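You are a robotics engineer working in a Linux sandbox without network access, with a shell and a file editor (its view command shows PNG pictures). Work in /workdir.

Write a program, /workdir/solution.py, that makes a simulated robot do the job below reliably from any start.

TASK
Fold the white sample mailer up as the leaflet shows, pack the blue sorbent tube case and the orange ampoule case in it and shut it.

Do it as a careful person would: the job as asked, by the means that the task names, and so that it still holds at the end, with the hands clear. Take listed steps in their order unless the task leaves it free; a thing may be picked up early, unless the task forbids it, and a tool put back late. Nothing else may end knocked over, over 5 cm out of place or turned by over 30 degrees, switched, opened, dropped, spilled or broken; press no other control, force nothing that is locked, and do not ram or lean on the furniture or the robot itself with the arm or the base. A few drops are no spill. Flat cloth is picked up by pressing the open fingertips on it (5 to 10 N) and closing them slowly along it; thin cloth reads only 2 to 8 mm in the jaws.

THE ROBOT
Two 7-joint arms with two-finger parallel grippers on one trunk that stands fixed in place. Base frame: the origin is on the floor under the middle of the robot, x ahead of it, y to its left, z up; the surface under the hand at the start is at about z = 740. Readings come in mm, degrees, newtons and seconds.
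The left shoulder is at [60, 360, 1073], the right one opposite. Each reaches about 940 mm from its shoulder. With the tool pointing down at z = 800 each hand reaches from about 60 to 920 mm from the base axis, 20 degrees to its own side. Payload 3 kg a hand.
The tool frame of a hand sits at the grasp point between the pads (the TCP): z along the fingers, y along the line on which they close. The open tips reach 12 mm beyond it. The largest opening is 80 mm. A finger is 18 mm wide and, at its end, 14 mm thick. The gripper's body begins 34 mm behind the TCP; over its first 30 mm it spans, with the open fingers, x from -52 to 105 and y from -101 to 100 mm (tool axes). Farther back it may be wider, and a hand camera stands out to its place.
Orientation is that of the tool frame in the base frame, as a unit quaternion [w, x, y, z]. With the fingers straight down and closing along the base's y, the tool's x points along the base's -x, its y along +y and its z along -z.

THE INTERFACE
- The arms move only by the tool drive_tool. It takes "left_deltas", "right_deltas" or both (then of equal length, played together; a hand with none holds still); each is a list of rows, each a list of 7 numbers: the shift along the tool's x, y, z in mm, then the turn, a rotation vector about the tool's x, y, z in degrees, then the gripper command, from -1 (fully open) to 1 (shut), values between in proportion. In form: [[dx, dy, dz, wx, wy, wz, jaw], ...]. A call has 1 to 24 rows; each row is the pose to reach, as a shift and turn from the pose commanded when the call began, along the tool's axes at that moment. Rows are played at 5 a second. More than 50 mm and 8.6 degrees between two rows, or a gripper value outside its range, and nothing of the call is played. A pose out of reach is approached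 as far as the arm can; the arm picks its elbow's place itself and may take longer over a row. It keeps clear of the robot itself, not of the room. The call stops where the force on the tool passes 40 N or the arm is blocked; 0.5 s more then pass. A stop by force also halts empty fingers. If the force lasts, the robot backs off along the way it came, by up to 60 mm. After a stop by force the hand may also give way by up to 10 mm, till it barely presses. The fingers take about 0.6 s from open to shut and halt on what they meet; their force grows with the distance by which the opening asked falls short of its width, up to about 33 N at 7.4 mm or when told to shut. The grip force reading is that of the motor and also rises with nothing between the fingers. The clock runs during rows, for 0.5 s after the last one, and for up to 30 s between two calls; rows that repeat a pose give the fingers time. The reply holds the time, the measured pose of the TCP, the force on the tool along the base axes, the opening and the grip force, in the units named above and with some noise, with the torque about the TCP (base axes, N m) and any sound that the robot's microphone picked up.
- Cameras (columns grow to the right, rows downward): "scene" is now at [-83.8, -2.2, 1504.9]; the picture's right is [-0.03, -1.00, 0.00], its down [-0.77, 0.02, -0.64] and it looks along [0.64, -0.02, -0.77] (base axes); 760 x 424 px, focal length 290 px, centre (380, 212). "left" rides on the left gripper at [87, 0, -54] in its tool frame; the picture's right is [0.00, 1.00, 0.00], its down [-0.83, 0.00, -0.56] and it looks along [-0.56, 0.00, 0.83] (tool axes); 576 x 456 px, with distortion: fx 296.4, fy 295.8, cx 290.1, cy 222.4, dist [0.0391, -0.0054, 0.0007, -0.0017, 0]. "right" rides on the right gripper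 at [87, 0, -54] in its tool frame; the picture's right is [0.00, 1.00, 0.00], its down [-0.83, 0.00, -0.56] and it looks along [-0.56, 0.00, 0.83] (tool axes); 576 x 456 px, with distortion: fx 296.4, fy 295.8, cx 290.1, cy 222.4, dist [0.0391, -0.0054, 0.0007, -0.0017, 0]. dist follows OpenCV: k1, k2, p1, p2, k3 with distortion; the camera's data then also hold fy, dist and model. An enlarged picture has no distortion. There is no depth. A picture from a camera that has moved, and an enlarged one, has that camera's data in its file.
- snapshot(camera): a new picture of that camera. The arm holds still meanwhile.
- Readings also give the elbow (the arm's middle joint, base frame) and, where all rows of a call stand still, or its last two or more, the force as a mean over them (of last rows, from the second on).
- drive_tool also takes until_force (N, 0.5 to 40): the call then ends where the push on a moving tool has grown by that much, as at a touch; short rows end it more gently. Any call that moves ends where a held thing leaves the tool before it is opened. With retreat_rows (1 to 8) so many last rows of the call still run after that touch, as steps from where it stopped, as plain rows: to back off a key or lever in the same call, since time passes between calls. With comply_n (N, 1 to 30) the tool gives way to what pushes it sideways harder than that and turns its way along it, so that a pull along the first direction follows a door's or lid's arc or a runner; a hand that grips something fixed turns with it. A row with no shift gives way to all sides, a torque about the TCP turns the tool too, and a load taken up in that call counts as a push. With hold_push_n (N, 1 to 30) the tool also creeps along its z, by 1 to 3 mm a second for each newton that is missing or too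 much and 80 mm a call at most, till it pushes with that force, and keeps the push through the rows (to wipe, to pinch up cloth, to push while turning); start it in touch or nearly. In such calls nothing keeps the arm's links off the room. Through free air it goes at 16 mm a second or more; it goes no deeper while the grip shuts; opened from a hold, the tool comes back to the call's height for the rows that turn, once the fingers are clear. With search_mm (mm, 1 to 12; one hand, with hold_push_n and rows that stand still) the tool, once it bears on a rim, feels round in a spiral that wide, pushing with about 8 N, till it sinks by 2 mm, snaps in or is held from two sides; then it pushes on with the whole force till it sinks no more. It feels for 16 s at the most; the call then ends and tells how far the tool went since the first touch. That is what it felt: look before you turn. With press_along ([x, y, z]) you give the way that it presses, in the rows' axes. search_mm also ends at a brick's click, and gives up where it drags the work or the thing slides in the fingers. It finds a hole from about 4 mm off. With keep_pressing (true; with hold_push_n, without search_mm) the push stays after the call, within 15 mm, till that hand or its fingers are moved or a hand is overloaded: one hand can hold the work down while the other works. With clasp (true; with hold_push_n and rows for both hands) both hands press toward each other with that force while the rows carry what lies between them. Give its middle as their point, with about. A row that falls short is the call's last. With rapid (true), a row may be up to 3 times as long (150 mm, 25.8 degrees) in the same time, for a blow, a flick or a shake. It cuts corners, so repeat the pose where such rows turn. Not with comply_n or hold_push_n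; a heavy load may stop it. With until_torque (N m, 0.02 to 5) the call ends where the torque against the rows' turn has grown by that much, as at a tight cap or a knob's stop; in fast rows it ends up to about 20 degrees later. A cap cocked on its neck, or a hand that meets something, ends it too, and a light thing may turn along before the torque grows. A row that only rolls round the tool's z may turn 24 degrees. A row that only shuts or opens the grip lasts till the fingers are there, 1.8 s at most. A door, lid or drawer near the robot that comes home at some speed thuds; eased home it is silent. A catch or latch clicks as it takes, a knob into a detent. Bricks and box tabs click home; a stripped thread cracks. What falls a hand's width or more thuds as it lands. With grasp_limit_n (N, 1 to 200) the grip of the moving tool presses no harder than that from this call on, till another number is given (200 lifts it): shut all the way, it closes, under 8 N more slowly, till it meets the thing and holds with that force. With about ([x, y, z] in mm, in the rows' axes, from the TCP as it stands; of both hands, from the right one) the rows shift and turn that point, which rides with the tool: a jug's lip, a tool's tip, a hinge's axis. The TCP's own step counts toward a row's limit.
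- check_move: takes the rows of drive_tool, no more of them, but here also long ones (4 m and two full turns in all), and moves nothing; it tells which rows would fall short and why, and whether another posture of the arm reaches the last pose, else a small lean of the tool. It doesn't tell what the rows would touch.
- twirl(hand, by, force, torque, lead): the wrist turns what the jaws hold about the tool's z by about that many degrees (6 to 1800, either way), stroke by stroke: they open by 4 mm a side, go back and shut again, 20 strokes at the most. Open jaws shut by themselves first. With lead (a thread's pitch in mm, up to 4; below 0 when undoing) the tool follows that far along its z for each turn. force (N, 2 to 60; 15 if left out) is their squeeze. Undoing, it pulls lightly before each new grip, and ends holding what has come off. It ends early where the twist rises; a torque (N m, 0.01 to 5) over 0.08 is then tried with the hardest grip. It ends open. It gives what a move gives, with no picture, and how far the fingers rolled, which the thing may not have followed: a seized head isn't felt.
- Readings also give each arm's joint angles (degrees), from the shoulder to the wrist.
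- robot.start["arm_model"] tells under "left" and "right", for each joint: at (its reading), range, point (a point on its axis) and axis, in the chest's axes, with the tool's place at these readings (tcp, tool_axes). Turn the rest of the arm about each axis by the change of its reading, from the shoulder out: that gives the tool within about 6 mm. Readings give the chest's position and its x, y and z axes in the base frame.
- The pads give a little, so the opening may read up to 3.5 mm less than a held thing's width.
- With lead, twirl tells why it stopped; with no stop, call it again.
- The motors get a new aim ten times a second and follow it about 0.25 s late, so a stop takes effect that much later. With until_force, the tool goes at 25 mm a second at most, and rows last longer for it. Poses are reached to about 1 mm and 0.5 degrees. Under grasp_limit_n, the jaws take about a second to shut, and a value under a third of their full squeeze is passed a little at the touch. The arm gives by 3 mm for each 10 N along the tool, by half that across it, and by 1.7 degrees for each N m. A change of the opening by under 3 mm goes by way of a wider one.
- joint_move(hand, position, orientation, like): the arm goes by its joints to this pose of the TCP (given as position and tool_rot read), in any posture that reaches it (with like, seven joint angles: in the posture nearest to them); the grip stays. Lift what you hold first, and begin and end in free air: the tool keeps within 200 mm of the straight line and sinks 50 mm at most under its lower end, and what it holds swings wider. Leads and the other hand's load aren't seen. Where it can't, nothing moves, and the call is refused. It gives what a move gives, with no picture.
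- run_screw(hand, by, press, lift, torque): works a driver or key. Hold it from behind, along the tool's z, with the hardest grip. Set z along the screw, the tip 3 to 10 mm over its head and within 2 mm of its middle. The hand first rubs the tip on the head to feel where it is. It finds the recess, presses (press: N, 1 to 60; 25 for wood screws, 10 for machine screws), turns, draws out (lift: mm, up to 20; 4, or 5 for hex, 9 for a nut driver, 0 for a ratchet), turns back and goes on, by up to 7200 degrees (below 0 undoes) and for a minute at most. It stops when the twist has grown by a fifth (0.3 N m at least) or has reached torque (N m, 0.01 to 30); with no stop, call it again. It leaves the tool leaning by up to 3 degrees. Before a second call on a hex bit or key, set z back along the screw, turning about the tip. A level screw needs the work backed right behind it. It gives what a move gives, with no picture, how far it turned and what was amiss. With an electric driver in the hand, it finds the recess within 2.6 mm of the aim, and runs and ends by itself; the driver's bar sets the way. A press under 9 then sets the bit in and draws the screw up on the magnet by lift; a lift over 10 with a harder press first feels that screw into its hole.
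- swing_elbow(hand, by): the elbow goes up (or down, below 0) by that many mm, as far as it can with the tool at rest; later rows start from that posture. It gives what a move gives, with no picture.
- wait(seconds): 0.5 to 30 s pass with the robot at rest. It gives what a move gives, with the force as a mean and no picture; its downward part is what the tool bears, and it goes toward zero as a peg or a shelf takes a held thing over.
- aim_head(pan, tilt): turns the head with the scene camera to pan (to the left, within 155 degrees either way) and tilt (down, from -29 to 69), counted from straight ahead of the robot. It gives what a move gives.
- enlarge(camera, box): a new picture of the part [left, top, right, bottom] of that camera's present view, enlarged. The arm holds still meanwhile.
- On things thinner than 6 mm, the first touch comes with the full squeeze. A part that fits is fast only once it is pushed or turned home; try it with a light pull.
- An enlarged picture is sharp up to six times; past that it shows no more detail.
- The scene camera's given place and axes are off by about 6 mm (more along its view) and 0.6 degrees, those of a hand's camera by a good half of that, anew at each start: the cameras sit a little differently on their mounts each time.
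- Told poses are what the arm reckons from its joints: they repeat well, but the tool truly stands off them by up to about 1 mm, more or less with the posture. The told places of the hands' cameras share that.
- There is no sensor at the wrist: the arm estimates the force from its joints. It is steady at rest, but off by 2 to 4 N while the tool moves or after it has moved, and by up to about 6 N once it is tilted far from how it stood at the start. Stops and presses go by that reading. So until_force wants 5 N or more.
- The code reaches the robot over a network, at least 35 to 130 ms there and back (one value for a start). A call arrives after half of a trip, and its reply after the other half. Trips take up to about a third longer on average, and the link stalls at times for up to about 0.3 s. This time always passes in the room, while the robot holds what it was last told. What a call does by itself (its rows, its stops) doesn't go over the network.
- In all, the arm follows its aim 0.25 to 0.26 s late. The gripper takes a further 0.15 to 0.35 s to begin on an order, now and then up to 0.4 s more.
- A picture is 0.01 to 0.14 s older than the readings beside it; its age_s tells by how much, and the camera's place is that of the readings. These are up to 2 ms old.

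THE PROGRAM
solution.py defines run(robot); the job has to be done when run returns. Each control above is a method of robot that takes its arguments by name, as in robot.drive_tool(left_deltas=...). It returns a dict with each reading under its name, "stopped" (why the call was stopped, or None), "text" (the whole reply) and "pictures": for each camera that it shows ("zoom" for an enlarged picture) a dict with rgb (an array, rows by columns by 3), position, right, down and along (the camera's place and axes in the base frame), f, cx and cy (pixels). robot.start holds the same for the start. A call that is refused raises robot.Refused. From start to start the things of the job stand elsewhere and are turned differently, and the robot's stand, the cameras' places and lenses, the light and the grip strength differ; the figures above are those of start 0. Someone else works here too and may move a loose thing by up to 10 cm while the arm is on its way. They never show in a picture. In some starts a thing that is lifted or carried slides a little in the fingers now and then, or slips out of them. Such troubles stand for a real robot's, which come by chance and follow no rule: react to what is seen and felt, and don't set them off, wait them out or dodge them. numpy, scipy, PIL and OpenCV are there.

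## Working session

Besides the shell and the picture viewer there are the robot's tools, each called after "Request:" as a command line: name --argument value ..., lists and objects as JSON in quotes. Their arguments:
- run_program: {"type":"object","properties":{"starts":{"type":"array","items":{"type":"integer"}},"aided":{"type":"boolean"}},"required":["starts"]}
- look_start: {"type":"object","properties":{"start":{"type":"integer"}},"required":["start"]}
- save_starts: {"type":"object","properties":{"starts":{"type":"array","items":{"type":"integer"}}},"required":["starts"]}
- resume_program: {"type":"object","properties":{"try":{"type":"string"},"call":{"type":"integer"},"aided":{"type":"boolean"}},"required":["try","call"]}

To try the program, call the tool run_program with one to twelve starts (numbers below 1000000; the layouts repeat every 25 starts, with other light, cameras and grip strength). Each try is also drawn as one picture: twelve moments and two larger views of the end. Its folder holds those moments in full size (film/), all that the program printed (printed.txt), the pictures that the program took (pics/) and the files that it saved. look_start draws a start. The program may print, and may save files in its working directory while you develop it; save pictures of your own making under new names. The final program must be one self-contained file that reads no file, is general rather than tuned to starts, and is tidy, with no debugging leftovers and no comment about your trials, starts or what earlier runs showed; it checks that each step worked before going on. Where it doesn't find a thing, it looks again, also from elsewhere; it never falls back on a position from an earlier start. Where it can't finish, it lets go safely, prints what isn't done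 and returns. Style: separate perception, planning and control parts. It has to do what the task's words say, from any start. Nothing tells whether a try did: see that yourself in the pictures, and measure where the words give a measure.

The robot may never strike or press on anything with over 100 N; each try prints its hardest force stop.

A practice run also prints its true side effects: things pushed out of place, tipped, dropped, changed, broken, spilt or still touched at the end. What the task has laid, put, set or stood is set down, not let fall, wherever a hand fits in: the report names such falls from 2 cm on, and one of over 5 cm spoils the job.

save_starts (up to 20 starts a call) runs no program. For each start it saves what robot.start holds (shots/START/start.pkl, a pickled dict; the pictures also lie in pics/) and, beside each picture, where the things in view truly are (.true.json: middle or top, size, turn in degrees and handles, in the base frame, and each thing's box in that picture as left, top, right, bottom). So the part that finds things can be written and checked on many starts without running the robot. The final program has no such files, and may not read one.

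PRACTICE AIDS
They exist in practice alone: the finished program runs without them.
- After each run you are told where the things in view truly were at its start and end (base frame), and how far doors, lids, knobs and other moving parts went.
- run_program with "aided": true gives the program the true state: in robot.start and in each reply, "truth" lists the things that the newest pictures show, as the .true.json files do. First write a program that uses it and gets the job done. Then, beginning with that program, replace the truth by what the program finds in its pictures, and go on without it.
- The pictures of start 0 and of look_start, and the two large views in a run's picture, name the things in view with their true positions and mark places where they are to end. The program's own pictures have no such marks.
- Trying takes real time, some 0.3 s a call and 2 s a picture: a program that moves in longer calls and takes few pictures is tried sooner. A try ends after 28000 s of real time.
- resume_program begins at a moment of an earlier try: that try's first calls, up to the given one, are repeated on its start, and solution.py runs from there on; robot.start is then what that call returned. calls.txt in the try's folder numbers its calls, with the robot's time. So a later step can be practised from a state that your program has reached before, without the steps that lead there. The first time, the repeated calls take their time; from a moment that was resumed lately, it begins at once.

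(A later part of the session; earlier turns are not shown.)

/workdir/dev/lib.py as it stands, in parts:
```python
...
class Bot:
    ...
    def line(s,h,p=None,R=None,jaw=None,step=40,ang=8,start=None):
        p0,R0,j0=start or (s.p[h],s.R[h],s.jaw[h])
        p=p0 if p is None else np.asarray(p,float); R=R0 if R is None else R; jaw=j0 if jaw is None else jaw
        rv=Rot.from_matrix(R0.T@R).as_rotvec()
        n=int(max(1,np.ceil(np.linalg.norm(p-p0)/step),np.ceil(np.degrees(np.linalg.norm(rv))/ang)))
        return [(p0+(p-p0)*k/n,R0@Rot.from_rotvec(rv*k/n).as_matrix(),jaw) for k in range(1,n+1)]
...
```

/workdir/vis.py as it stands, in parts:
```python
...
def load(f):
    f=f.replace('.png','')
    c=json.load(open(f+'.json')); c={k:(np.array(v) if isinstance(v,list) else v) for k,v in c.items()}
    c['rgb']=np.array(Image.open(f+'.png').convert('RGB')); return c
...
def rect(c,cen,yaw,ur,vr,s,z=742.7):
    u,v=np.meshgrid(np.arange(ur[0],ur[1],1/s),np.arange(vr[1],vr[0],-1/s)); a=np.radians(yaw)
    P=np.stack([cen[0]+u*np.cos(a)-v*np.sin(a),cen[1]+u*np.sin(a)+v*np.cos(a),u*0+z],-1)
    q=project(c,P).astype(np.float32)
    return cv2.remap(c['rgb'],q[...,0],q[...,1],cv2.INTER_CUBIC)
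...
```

View /workdir/v.png

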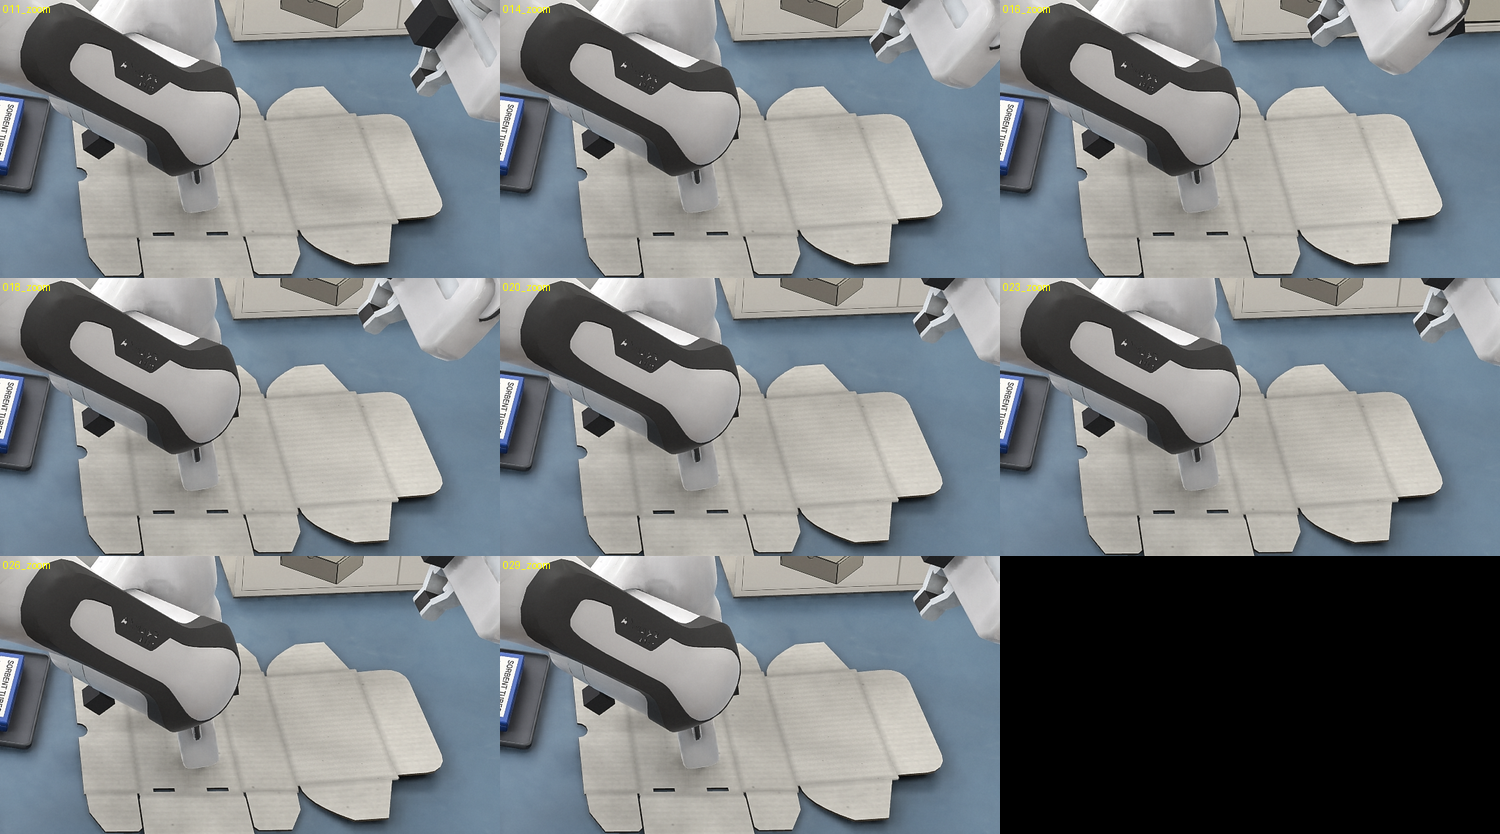

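```bash
cd /workdir; ls; cat dev/lib.py; echo ------; cat dev/e1.py; cat vis.py mont.py last.sh
```

```text
dev
last.sh
mont.py
ov.png
pics
runs
shots
solution.py
start0
v.png
v2.png
vis.py
import numpy as np, cv2
from scipy.spatial.transform import Rotation as Rot
np.set_printoptions(precision=1,suppress=True,linewidth=200)
def A(*a): return np.array(a,float)
def unit(v): v=np.asarray(v,float); return v/np.linalg.norm(v)
def q2R(q): return Rot.from_quat([q[1],q[2],q[3],q[0]]).as_matrix()
def R2q(R):
    q=Rot.from_matrix(R).as_quat(); return [float(q[3]),float(q[0]),float(q[1]),float(q[2])]
def rot(axis,deg): return Rot.from_rotvec(unit(axis)*np.radians(deg)).as_matrix()
X,Y,Z=np.eye(3)
DOWN=np.diag([-1.,1,-1])
def frame(z,y):
    z=unit(z); y=np.asarray(y,float); y=unit(y-z*(y@z)); return np.c_[np.cross(y,z),y,z]
class Bot:
    def __init__(s,robot):
        s.r=robot; s.last=robot.start; s.n=0
        s.p={h:np.array(s.last[h+'_position'],float) for h in('left','right')}
        s.R={h:q2R(s.last[h+'_tool_rot']) for h in('left','right')}
        s.jaw={h:1-s.last[h+'_finger_gap']/40 for h in('left','right')}
        s.jaw={h:float(np.clip(j if j<0.9 else 1,-1,1)) for h,j in s.jaw.items()}
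    def pos(s,h): return np.array(s.last[h+'_position'],float)
    def force(s,h): return np.array(s.last[h+'_force'],float)
    def sync(s,h):
        s.p[h]=s.pos(h); s.R[h]=q2R(s.last[h+'_tool_rot'])
    def play(s,paths,**kw):
        n=max(len(v) for v in paths.values())
        paths={h:list(v)+[v[-1]]*(n-len(v)) for h,v in paths.items()}
        for i in range(0,n,24):
            args={}
            for h,v in paths.items():
                args[h+'_deltas']=[[*map(float,s.R[h].T@(p-s.p[h])),*map(float,Rot.from_matrix(s.R[h].T@R).as_rotvec(degrees=True)),float(j)] for p,R,j in v[i:i+24]]
            s.last=s.r.drive_tool(**args,**kw); s.n+=1
            for h,v in paths.items():
                p,R,j=v[i:i+24][-1]; s.p[h]=np.array(p); s.R[h]=R; s.jaw[h]=j
                if s.last['stopped'] or 'hold_push_n' in kw or 'comply_n' in kw: s.sync(h)
            for l in s.last['text'].split('\n'):
                if not l.startswith(('t:','left_','right_','chest','head','left joints allow','right joints allow','stops so')): print('   >',s.n,l[:260])
            for h in paths:
                e=np.linalg.norm(s.pos(h)-s.p[h])
                if e>12: print('   OFF',s.n,h,round(e,1),s.last[h+'_joint angles']); raise SystemExit
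            if s.last['stopped']: break
        return s.last
    def line(s,h,p=None,R=None,jaw=None,step=40,ang=8,start=None):
        p0,R0,j0=start or (s.p[h],s.R[h],s.jaw[h])
        p=p0 if p is None else np.asarray(p,float); R=R0 if R is None else R; jaw=j0 if jaw is None else jaw
        rv=Rot.from_matrix(R0.T@R).as_rotvec()
        n=int(max(1,np.ceil(np.linalg.norm(p-p0)/step),np.ceil(np.degrees(np.linalg.norm(rv))/ang)))
        return [(p0+(p-p0)*k/n,R0@Rot.from_rotvec(rv*k/n).as_matrix(),jaw) for k in range(1,n+1)]
    def go(s,h,p=None,R=None,jaw=None,step=40,ang=8,**kw):
        return s.play({h:s.line(h,p,R,jaw,step,ang)},**kw)
    def snap(s,cam='scene',box=None):
        r=s.r.enlarge(camera=cam,box=[int(x) for x in box]) if box is not None else s.r.snapshot(camera=cam); s.n+=1
        s.truth={t['name'].replace('white sample mailer ',''):t for t in (r.get('truth') or [])} if not isinstance(r.get('truth'),dict) else r['truth']
        s.reply=r
        return list(r['pictures'].values())[0]
class Box:
    def __init__(s,x,y,yaw,z=740.): s.o=A(x,y,z); s.R=rot(Z,yaw); s.yaw=yaw
    def P(s,*p): return s.o+s.R@(A(*p) if len(p)==3 else np.asarray(p[0],float))
    def inv(s,p): return s.R.T@(np.asarray(p,float)-s.o)
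def tool(xdir_deg,lean=0,roll=0):
    """box-frame tool orientation: tool x heads along xdir (deg), lean>0 tips the top toward tool +x, roll>0 toward tool +y"""
    return rot(Z,xdir_deg-180)@DOWN@rot(Y,-lean)@rot(X,roll)
SH={'front wall':'F','back wall':'B','lid':'L','tuck flap':'T','left front ear':'lfe','right front ear':'rfe','left back ear':'lbe','right back ear':'rbe','left outer wall':'lo','left wall top':'lt','left inner wall':'li','right outer wall':'ro','right wall top':'rt','right inner wall':'ri','left lid wing':'lw','right lid wing':'rw'}
def show(b,tag,cam='scene',box=None):
    b.snap(cam,box); T=b.truth; m=T.get('white sample mailer')
    print(f"[{b.n}] {tag} t={b.last['t']:.0f}",(m['centre'],m['yaw'],m['tilt']) if m else None,' '.join(f"{v}={T[k]['now']:.0f}" for k,v in SH.items() if k in T and abs(T[k]['now'])>=0.5),'| unseen',' '.join(v for k,v in SH.items() if k not in T))
def sbox(b,p,w=130):
    c=b.r.start['pictures']['scene']; d=np.asarray(p)-c['position']; z=d@c['along']
    x,y=c['cx']+c['f']*(d@c['right'])/z,c['cy']+c['f']*(d@c['down'])/z
    return [x-w*0.7,y-w*0.45,x+w*0.7,y+w*0.35]
def J(g): return 1-g/40
def tbox(b,cam='scene'):
    b.snap(cam); m=b.truth['white sample mailer']; return Box(m['centre'][0],m['centre'][1],m['yaw'])
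------
def run(robot):
    b=Bot(robot); B=tbox(b); zb=sbox(b,B.P(0,80,30),120)
    def pose(c,tip,R): # contact point c (tool frame) at tip (box frame)
        R=B.R@R; return B.P(tip)-R@A(*c),R
    def st(tag):
        print(tag,B.inv(b.pos('right')),b.force('right')@B.R,b.force('left')@B.R)
    Rh=tool(-90,15); ch=(8.9,0,12)
    b.go('right',*pose((0,0,12),(0,280,150),tool(90)),1)
    b.go('left',*pose(ch,(0,5,150),Rh),-1)
    b.go('left',*pose(ch,(0,5,8),Rh))
    b.go('left',*pose(ch,(0,5,-3),Rh),step=2)
    c=(-8.9,0,12); Rl=tool(90)
    b.go('right',*pose(c,(0,276,6),Rl))
    b.go('right',*pose(c,(0,276,0),Rl),step=2); st('down')
    def arc(a,L): return pose(c,(0,54+L*np.cos(np.radians(a)),L*np.sin(np.radians(a))),tool(90,min(a*0.4,40)))
    Lf=lambda a: np.interp(a,[0,15,35,90],[212.5,211,208.5,207.5])
    b.play({'right':[(*arc(0,L),1) for L in (218,215,213)]+[(*arc(a,Lf(a)),1) for a in (0,1,2,4,7,10,14,18,22,26,30,35,40)]}); st(40); show(b,'40','scene',zb)
    def to(a0,a1,L=None):
        b.play({'right':[(*arc(a,L or Lf(a)),1) for a in np.linspace(a0,a1,5)[1:]]}); st(a1); show(b,f'arc {a1}','scene',zb)
    for a0,a1 in ((40,60),(60,80)): to(a0,a1)
    to(80,65,210); to(65,50,230)
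    st('free')
    for k in range(3):
        robot.wait(seconds=10); show(b,'free','scene',zb)
import json,numpy as np,cv2
from PIL import Image
def load(f):
    f=f.replace('.png','')
    c=json.load(open(f+'.json')); c={k:(np.array(v) if isinstance(v,list) else v) for k,v in c.items()}
    c['rgb']=np.array(Image.open(f+'.png').convert('RGB')); return c
def project(c,P):
    d=np.asarray(P,float)-c['position']; z=d@c['along']; x=d@c['right']/z; y=d@c['down']/z
    if c.get('dist') is not None:
        k1,k2,p1,p2,k3=c['dist']; r2=x*x+y*y; g=1+k1*r2+k2*r2*r2+k3*r2**3
        x,y=x*g+2*p1*x*y+p2*(r2+2*x*x),y*g+p1*(r2+2*y*y)+2*p2*x*y
    return np.stack([c['f']*x+c['cx'],c.get('fy',c['f'])*y+c['cy']],-1)
def rect(c,cen,yaw,ur,vr,s,z=742.7):
    u,v=np.meshgrid(np.arange(ur[0],ur[1],1/s),np.arange(vr[1],vr[0],-1/s)); a=np.radians(yaw)
    P=np.stack([cen[0]+u*np.cos(a)-v*np.sin(a),cen[1]+u*np.sin(a)+v*np.cos(a),u*0+z],-1)
    q=project(c,P).astype(np.float32)
    return cv2.remap(c['rgb'],q[...,0],q[...,1],cv2.INTER_CUBIC)
def grid(im,ur,vr,s,d=10):
    im=im.copy(); o=im.copy()
    for u in range(int(np.ceil(ur[0]/d))*d,ur[1],d):
        x=int((u-ur[0])*s); cv2.line(o,(x,0),(x,im.shape[0]),(255,0,0) if u%50==0 else (0,160,0),1)
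        if u%20==0: cv2.putText(im,str(u),(x+1,10),0,0.35,(255,255,0)); cv2.putText(o,str(u),(x+1,10),0,0.35,(255,255,0))
    for v in range(int(np.ceil(vr[0]/d))*d,vr[1],d):
        y=int((vr[1]-v)*s); cv2.line(o,(0,y),(im.shape[1],y),(255,0,0) if v%50==0 else (0,160,0),1)
        if v%20==0: cv2.putText(im,str(v),(0,y-1),0,0.35,(255,255,0)); cv2.putText(o,str(v),(0,y-1),0,0.35,(255,255,0))
    return cv2.addWeighted(im,0.7,o,0.3,0)
import sys,glob
from PIL import Image, ImageDraw
# usage: mont.py cols width files...
cols=int(sys.argv[1]); w=int(sys.argv[2]); fs=sys.argv[3:]
ims=[Image.open(f).convert('RGB') for f in fs]
ims=[i.resize((w,int(i.height*w/i.width)),Image.LANCZOS) for i in ims]
h=max(i.height for i in ims)
M=Image.new('RGB',(cols*w,h*((len(ims)+cols-1)//cols)))
for k,(i,f) in enumerate(zip(ims,fs)):
    ImageDraw.Draw(i).text((3,3),f.split('/')[-1][:-4],fill=(255,255,0))
    M.paste(i,((k%cols)*w,(k//cols)*h))
M.save('/workdir/v.png')
#!/bin/bash
# montage of last run's pictures: last.sh cols width [skip]
d=$(ls -d /workdir/runs/* | tail -1); python3 /workdir/mont.py ${1:-3} ${2:-500} $(ls $d/pics/*.png | grep -v /000_ | tail -n +${3:-1}); date
```

View /workdir/start0/pics/000_scene.png

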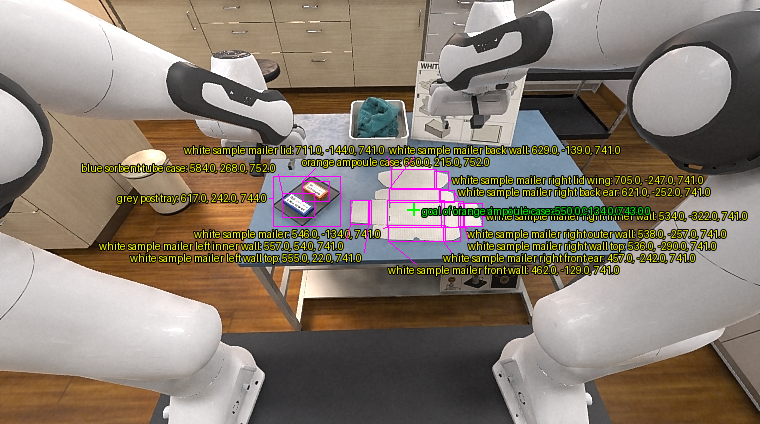

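```bash
cd /workdir; ls runs; ls runs/003*/pics runs/004*/pics; cat runs/018*/printed.txt | tail -30; cat shots/0/pics/000_scene.true.json | python3 -c "
import json,sys
d=json.load(sys.stdin)
for t in (d if isinstance(d,list) else d.values()): print(t)
"
```

```text
003_start0
004_start0
005_start0
006_start0
007_start0
008_start0
009_start0
010_start0
011_start0
012_start0
013_start0
014_start22
015_start0
016_start22
017_start22
018_start22
runs/003_start0/pics:
000_left.json
000_left.png
000_right.json
000_right.png
000_scene.json
000_scene.png
002_zoom.json
002_zoom.png
003_zoom.json
003_zoom.png
004_zoom.json
004_zoom.png
005_zoom.json
005_zoom.png
006_zoom.json
006_zoom.png
007_zoom.json
007_zoom.png
011_right.json
011_right.png
012_zoom.json
012_zoom.png

runs/004_start0/pics:
000_left.json
000_left.png
000_right.json
000_right.png
000_scene.json
000_scene.png
002_right.json
002_right.png
003_zoom.json
003_zoom.png
004_zoom.json
004_zoom.png
005_zoom.json
005_zoom.png
006_zoom.json
006_zoom.png
008_right.json
008_right.png
009_zoom.json
009_zoom.png
015_right.json
015_right.png
016_zoom.json
016_zoom.png
018_right.json
018_right.png
019_zoom.json
019_zoom.png
020_left.json
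020_left.png
down [  0.1 285.4  12.3] [-0.6  0.6  0.8] [1.9 0.7 9.2]
40 [  0.5 225.4 143.5] [-2.3  0.6 -0.5] [ 2.1 -2.7 11. ]
[9] 40 t=16 ([622.0, -139.0, 741.0], -175.0, 0) L=6 | unseen li ri lw rw
60 [  0.6 171.  188.5] [-0.9  0.2  0. ] [ 3.1 -3.8 11.5]
[11] arc 60 t=17 ([622.0, -140.0, 741.0], -175.0, 0) L=6 | unseen T li ri lw
80 [  0.3 104.7 210.3] [-1.6  1.  -1. ] [ 1.3 -3.  10.3]
[13] arc 80 t=19 ([622.0, -140.0, 741.0], -175.0, 0) L=6 | unseen T li ri lw
65 [  0.2 156.3 197.5] [-1.2 -1.4  1.3] [ 1.  -2.8 10.6]
[15] arc 65 t=20 ([622.0, -140.0, 741.0], -175.0, 0) L=6 | unseen T li ri lw
50 [ -0.1 214.9 185. ] [-0.6 -2.5  1.2] [ 0.4 -1.9 10.3]
[17] arc 50 t=22 ([622.0, -140.0, 741.0], -175.0, 0) L=6 | unseen li ri lw rw
free [ -0.1 214.9 185. ] [-0.6 -2.5  1.2] [ 0.4 -1.9 10.3]
[18] free t=22 ([622.0, -140.0, 741.0], -175.0, 0) L=6 | unseen li ri lw rw
[19] free t=22 ([622.0, -140.0, 741.0], -175.0, 0) L=6 | unseen li ri lw rw
[20] free t=22 ([622.0, -140.0, 741.0], -175.0, 0) L=6 | unseen li ri lw rw
0.0
[{'name': 'white sample mailer', 'centre': [546.0, -134.0, 741.0], 'size': [186.0, 108.0, 3.0], 'yaw': -93.0, 'tilt': 0, 'foot_top_z': [740.0, 743.0], 'box': [387, 200, 444, 227]}, {'name': 'blue sorbent tube case', 'centre': [584.0, 268.0, 752.0], 'size': [112.0, 46.0, 16.0], 'yaw': 52.0, 'tilt': 0, 'foot_top_z': [744.0, 760.0], 'box': [282, 193, 314, 217]}, {'name': 'white sample mailer inside', 'top': [550.0, -134.0, 743.0], 'size': [142.0, 81.0], 'yaw': -93.0}, {'name': 'orange ampoule case', 'centre': [650.0, 215.0, 752.0], 'size': [90.0, 44.0, 16.0], 'yaw': 52.0, 'tilt': 0, 'foot_top_z': [744.0, 760.0], 'box': [302, 181, 329, 201]}, {'name': 'grey post tray', 'centre': [617.0, 242.0, 744.0], 'size': [150.0, 190.0, 9.0], 'yaw': 52.0, 'tilt': 0, 'foot_top_z':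 [740.0, 749.0], 'box': [273, 176, 340, 226]}, {'name': 'white sample mailer right back ear', 'centre': [621.0, -252.0, 741.0], 'handles': [[616.0, -270.0, 741.0]], 'moves': 'turns', 'axis': [-1.0, 0.06, 0.0], 'pivot': [624.0, -229.0, 741.0], 'now': 0.0, 'shut_open': [90.0, 0.0], 'box': [439, 190, 454, 202]}, {'name': 'white sample mailer right outer wall', 'centre': [538.0, -257.0, 741.0], 'moves': 'turns', 'axis': [-1.0, 0.06, 0.0], 'pivot': [540.0, -227.0, 741.0], 'now': -0.0, 'shut_open': [90.0, 0.0], 'box': [441, 201, 463, 227]}, {'name': 'white sample mailer right wall top', 'centre': [536.0, -290.0, 741.0], 'moves': 'turns', 'axis': [-1.0, 0.06, 0.0], 'pivot': [536.0, -286.0, 741.0], 'now': 0.0, 'shut_open': [90.0, 0.0], 'box': [458, 203, 464, 226]}, {'name': 'white sample mailer right lid wing', 'centre': [705.0, -247.0, 741.0], 'handles': [[715.0, -268.0, 741.0]], 'moves': 'turns', 'axis': [-1.0, 0.06, 0.0], 'pivot': [704.0, -226.0, 741.0], 'now': 0.0, 'shut_open': [90.0, 0.0], 'box': [434, 171, 448, 189]}, {'name': 'white sample mailer right inner wall', 'centre': [534.0, -322.0, 741.0], 'handles': [[533.0, -343.0, 741.0]], 'moves': 'turns', 'axis': [-1.0, 0.06, 0.0], 'pivot': [536.0, -293.0, 741.0], 'now': 0.0, 'shut_open': [90.0, 0.0], 'box': [460, 203, 482, 226]}, {'name': 'white sample mailer back wall', 'centre': [629.0, -139.0, 741.0], 'moves': 'turns', 'axis': [-0.06, -1.0, 0.0], 'pivot': [599.0, -137.0, 741.0], 'now': -0.0, 'shut_open': [90.0, 0.0], 'box': [389, 188, 440, 202]}, {'name': 'white sample mailer left inner wall', 'centre': [557.0, 54.0, 741.0], 'handles': [[558.0, 75.0, 741.0]], 'moves': 'turns', 'axis': [1.0, -0.06, 0.0], 'pivot': [555.0, 25.0, 741.0], 'now': 0.0, 'shut_open': [90.0, 0.0], 'box': [350, 200, 369, 224]}, {'name': 'white sample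 mailer right front ear', 'centre': [457.0, -242.0, 741.0], 'handles': [[459.0, -261.0, 741.0]], 'moves': 'turns', 'axis': [-1.0, 0.06, 0.0], 'pivot': [456.0, -219.0, 741.0], 'now': -0.0, 'shut_open': [90.0, 0.0], 'box': [443, 227, 460, 241]}, {'name': 'white sample mailer lid', 'centre': [711.0, -144.0, 741.0], 'moves': 'turns', 'axis': [-0.06, -1.0, 0.0], 'pivot': [658.0, -141.0, 741.0], 'now': -0.0, 'shut_open': [90.0, 0.0], 'box': [391, 169, 436, 189]}, {'name': 'white sample mailer left wall top', 'centre': [555.0, 22.0, 741.0], 'moves': 'turns', 'axis': [1.0, -0.06, 0.0], 'pivot': [555.0, 18.0, 741.0], 'now': 0.0, 'shut_open': [90.0, 0.0], 'box': [368, 200, 371, 224]}, {'name': 'white sample mailer front wall', 'centre': [462.0, -129.0, 741.0], 'moves': 'turns', 'axis': [0.06, 1.0, 0.0], 'pivot': [492.0, -131.0, 741.0], 'now': 0.0, 'shut_open': [90.0, 0.0], 'box': [388, 225, 445, 241]}]
```

```bash
cd /workdir; python3 mont.py 2 760 runs/004_start0/pics/003_zoom.png runs/004_start0/pics/004_zoom.png runs/004_start0/pics/005_zoom.png runs/004_start0/pics/006_zoom.png
```

```text
(no output)
```

View /workdir/v.png

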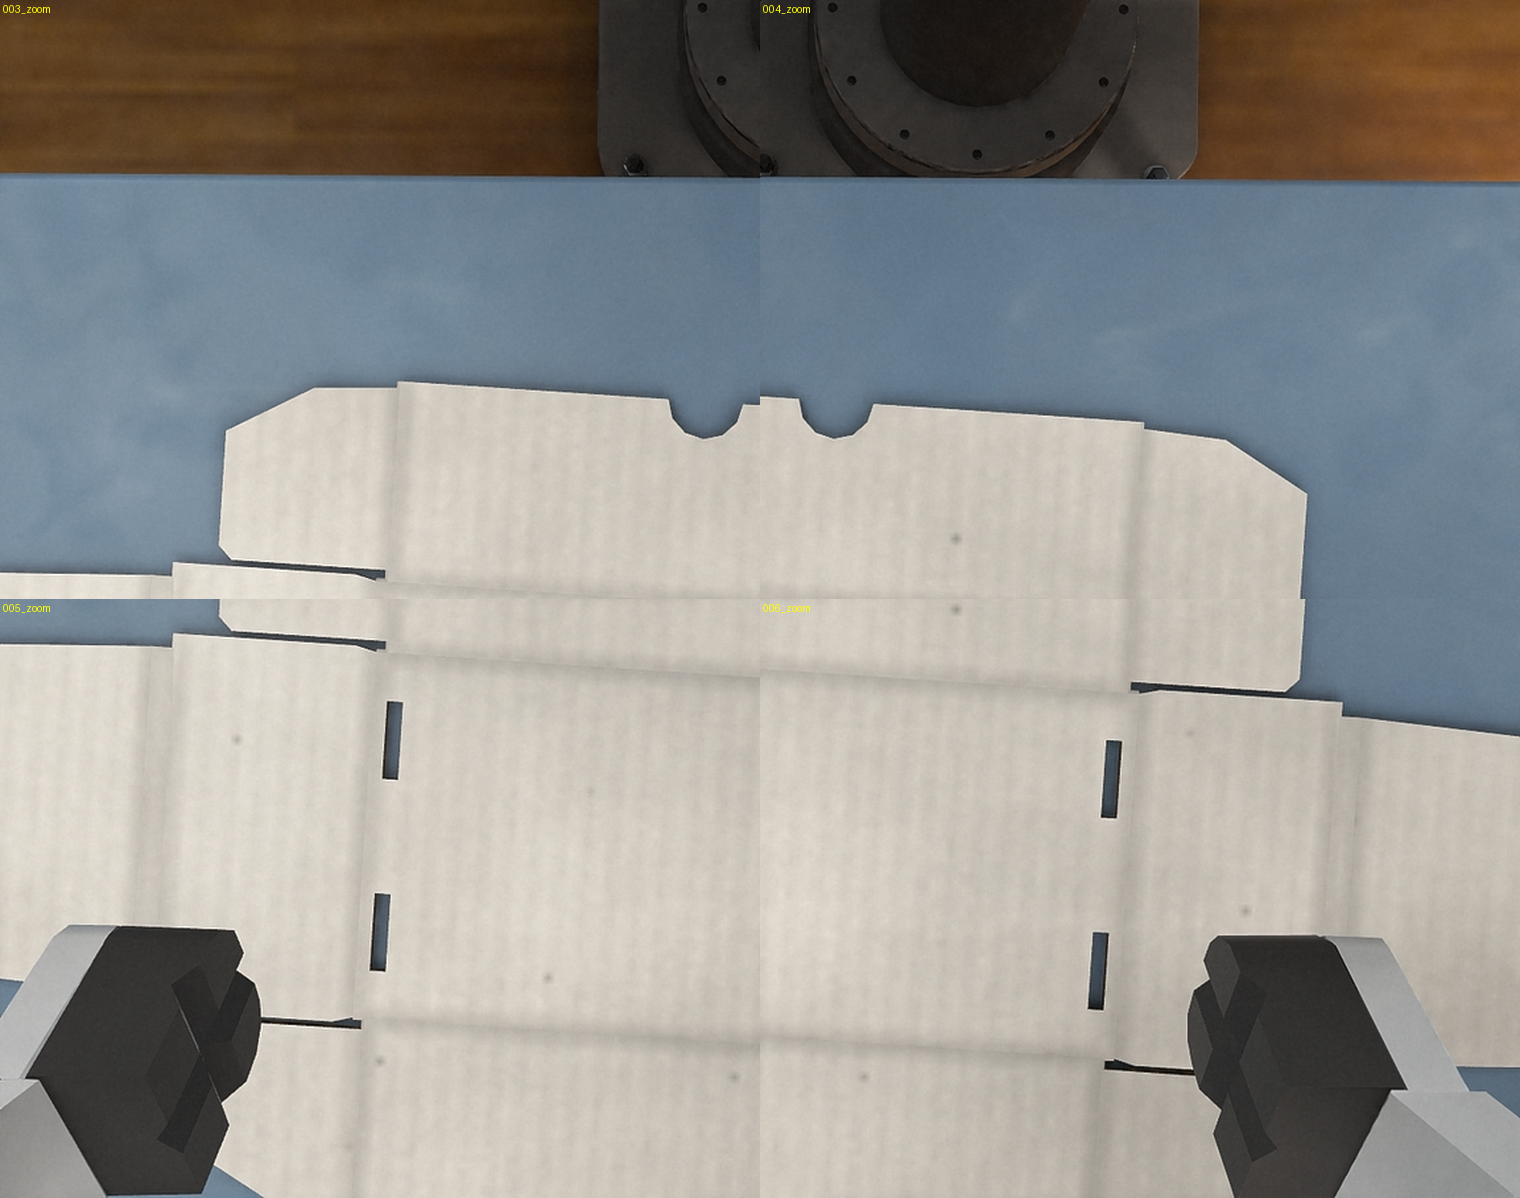

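```bash
cd /workdir; python3 mont.py 3 420 runs/003_start0/pics/00[2-7]_zoom.png runs/003_start0/pics/011_right.png runs/003_start0/pics/012_zoom.png
```

```text
(no output)
```

View /workdir/v.png

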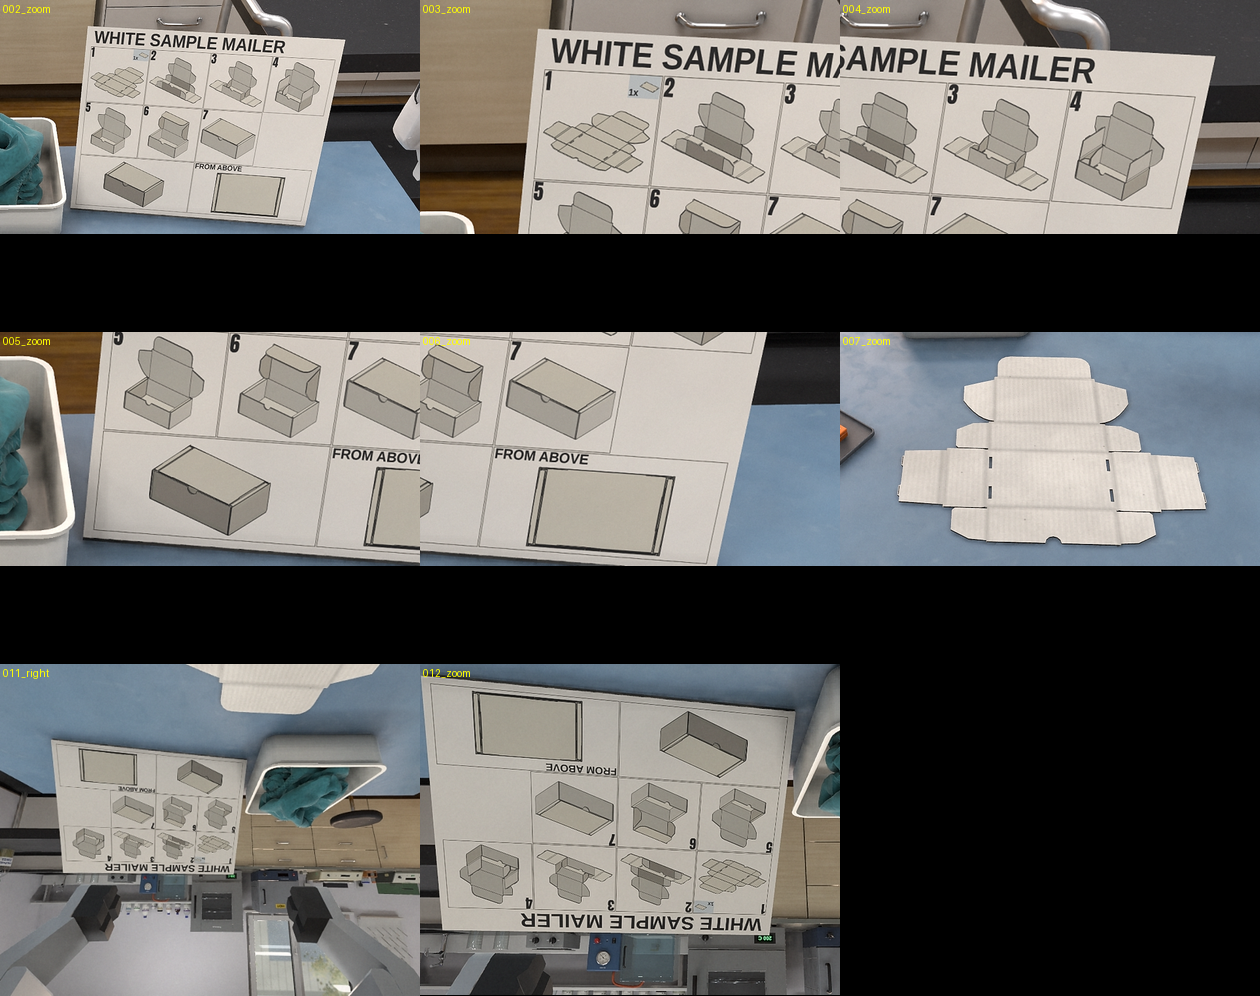

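```bash
cd /workdir; python3 -c "
import pickle,numpy as np
s=pickle.load(open('shots/0/start.pkl','rb'))
print([k for k in s])
am=s['arm_model']
for h in ('left','right'):
    print(h, {k:v for k,v in am[h].items() if k!='joints'} if isinstance(am[h],dict) else am[h])
    if isinstance(am[h],dict) and 'joints' in am[h]:
        for j in am[h]['joints']: print(j)
print(s['text'][-900:])
"
cat > /tmp/r.py <<'E'
import sys; sys.path.insert(0,'/workdir')
from vis import *
ims=[]
for s in range(25):
    c=load(f'/workdir/shots/{s}/pics/000_scene.png')
    im=rect(c,(700,-50),-90,(-650,650),(-480,400),0.235,740)
    cv2.putText(im,str(s),(3,14),0,0.5,(255,255,0),1)
    for x in (400,600,800): cv2.line(im,(0,int((1100-x)*.235)),(8,int((1100-x)*.235)),(255,0,0),1)
    cv2.line(im,(int(600*.235),im.shape[0]-10),(int(600*.235),im.shape[0]),(255,0,0),1)
    ims.append(im)
Image.fromarray(np.vstack([np.hstack(ims[i*5:i*5+5]) for i in range(5)])).save('/workdir/v.png')
E
python3 /tmp/r.py
```

```text
['stopped', 'text', 't', 'left_position', 'left_tool_rot', 'left_force', 'left_ft_torque', 'left_finger_gap', 'left_grip_force', 'left_joint angles', 'left_elbow', 'right_position', 'right_tool_rot', 'right_force', 'right_ft_torque', 'right_finger_gap', 'right_grip_force', 'right_joint angles', 'right_elbow', 'chest position', 'chest axes', 'head pan, tilt', 'pictures', 'arm_model']
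left {'at': [6.26, -7.84, 4.95, 140.71, 0.92, 47.11, 10.55], 'range': [[-164.0, 164.0], [-99.0, 99.0], [-164.0, 164.0], [6.0, 174.0], [-164.0, 164.0], [-33.0, 179.0], [-209.0, 119.0]], 'point': [[60.0, 360.0, 0.0], [60.0, 360.0, 0.0], [17.2, 364.7, 313.0], [97.3, 348.8, 324.3], [428.8, 285.8, 123.3], [428.8, 285.8, 123.3], [515.3, 269.7, 16.3]], 'axis': [[0.0, 0.0, -1.0], [0.109, 0.994, 0.0], [0.1356, -0.0149, -0.9907], [0.1935, 0.981, 0.0118], [-0.7202, 0.1339, 0.6807], [0.1828, 0.9831, 0.0], [0.0002, -0.0001, 1.0]], 'slides': [False, False, False, False, False, False, False], 'tcp': [515.3, 269.7, -83.7], 'tool_axes': [[-1.0, -0.0002, 0.0002], [-0.0002, 1.0, 0.0001], [-0.0002, 0.0001, -1.0]]}
right {'at': [7.32, 2.41, 4.9, 118.86, -0.24, 58.87, 12.36], 'range': [[-164.0, 164.0], [-99.0, 99.0], [-164.0, 164.0], [6.0, 174.0], [-164.0, 164.0], [-33.0, 179.0], [-209.0, 119.0]], 'point': [[60.0, -360.0, 0.0], [60.0, -360.0, 0.0], [73.2, -358.3, 315.7], [153.8, -340.9, 312.3], [516.3, -261.9, 183.5], [516.3, -261.9, 183.5], [602.0, -243.2, 76.3]], 'axis': [[0.0, 0.0, 1.0], [-0.1274, 0.9919, 0.0], [0.0417, 0.0054, 0.9991], [-0.2115, 0.9774, 0.0036], [0.8351, 0.1826, -0.519], [-0.2136, 0.9769, 0.0], [-0.0024, -0.0005, -1.0]], 'slides': [False, False, False, False, False, False, False], 'tcp': [601.8, -243.2, -23.7], 'tool_axes': [[-1.0, 0.0005, 0.0024], [0.0005, 1.0, -0.0005], [-0.0024, -0.0005, -1.0]]}
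t: 0.0
left_position: [515.3, 269.9, 989.3]
left_tool_rot: [0.0, 0.0, 1.0, 0.0]
left_force: [0.0, 0.0, 0.0]
left_ft_torque: [0.0, 0.0, 0.0]
left_finger_gap: 80.0
left_grip_force: 0.2
left_joint angles: [6.3, -7.8, 4.9, 140.7, 0.9, 47.1, 10.5]
left_elbow: [97.0, 349.1, 1396.8]
right_position: [602.0, -243.0, 1049.3]
right_tool_rot: [-0.001, 0.0, 1.0, 0.0]
right_force: [0.0, 0.0, 0.0]
right_ft_torque: [0.0, 0.0, 0.0]
right_finger_gap: 80.0
right_grip_force: 0.1
right_joint angles: [7.3, 2.4, 4.9, 118.9, -0.2, 58.9, 12.4]
right_elbow: [153.9, -341.1, 1385.0]
chest position: [0.0, -0.0, 1072.9]
chest axes: [[1.0, 0.0004, 0.0], [-0.0004, 1.0, 0.0], [0.0, 0.0, 1.0]]
head pan, tilt: [-1.5, 50.5]
```

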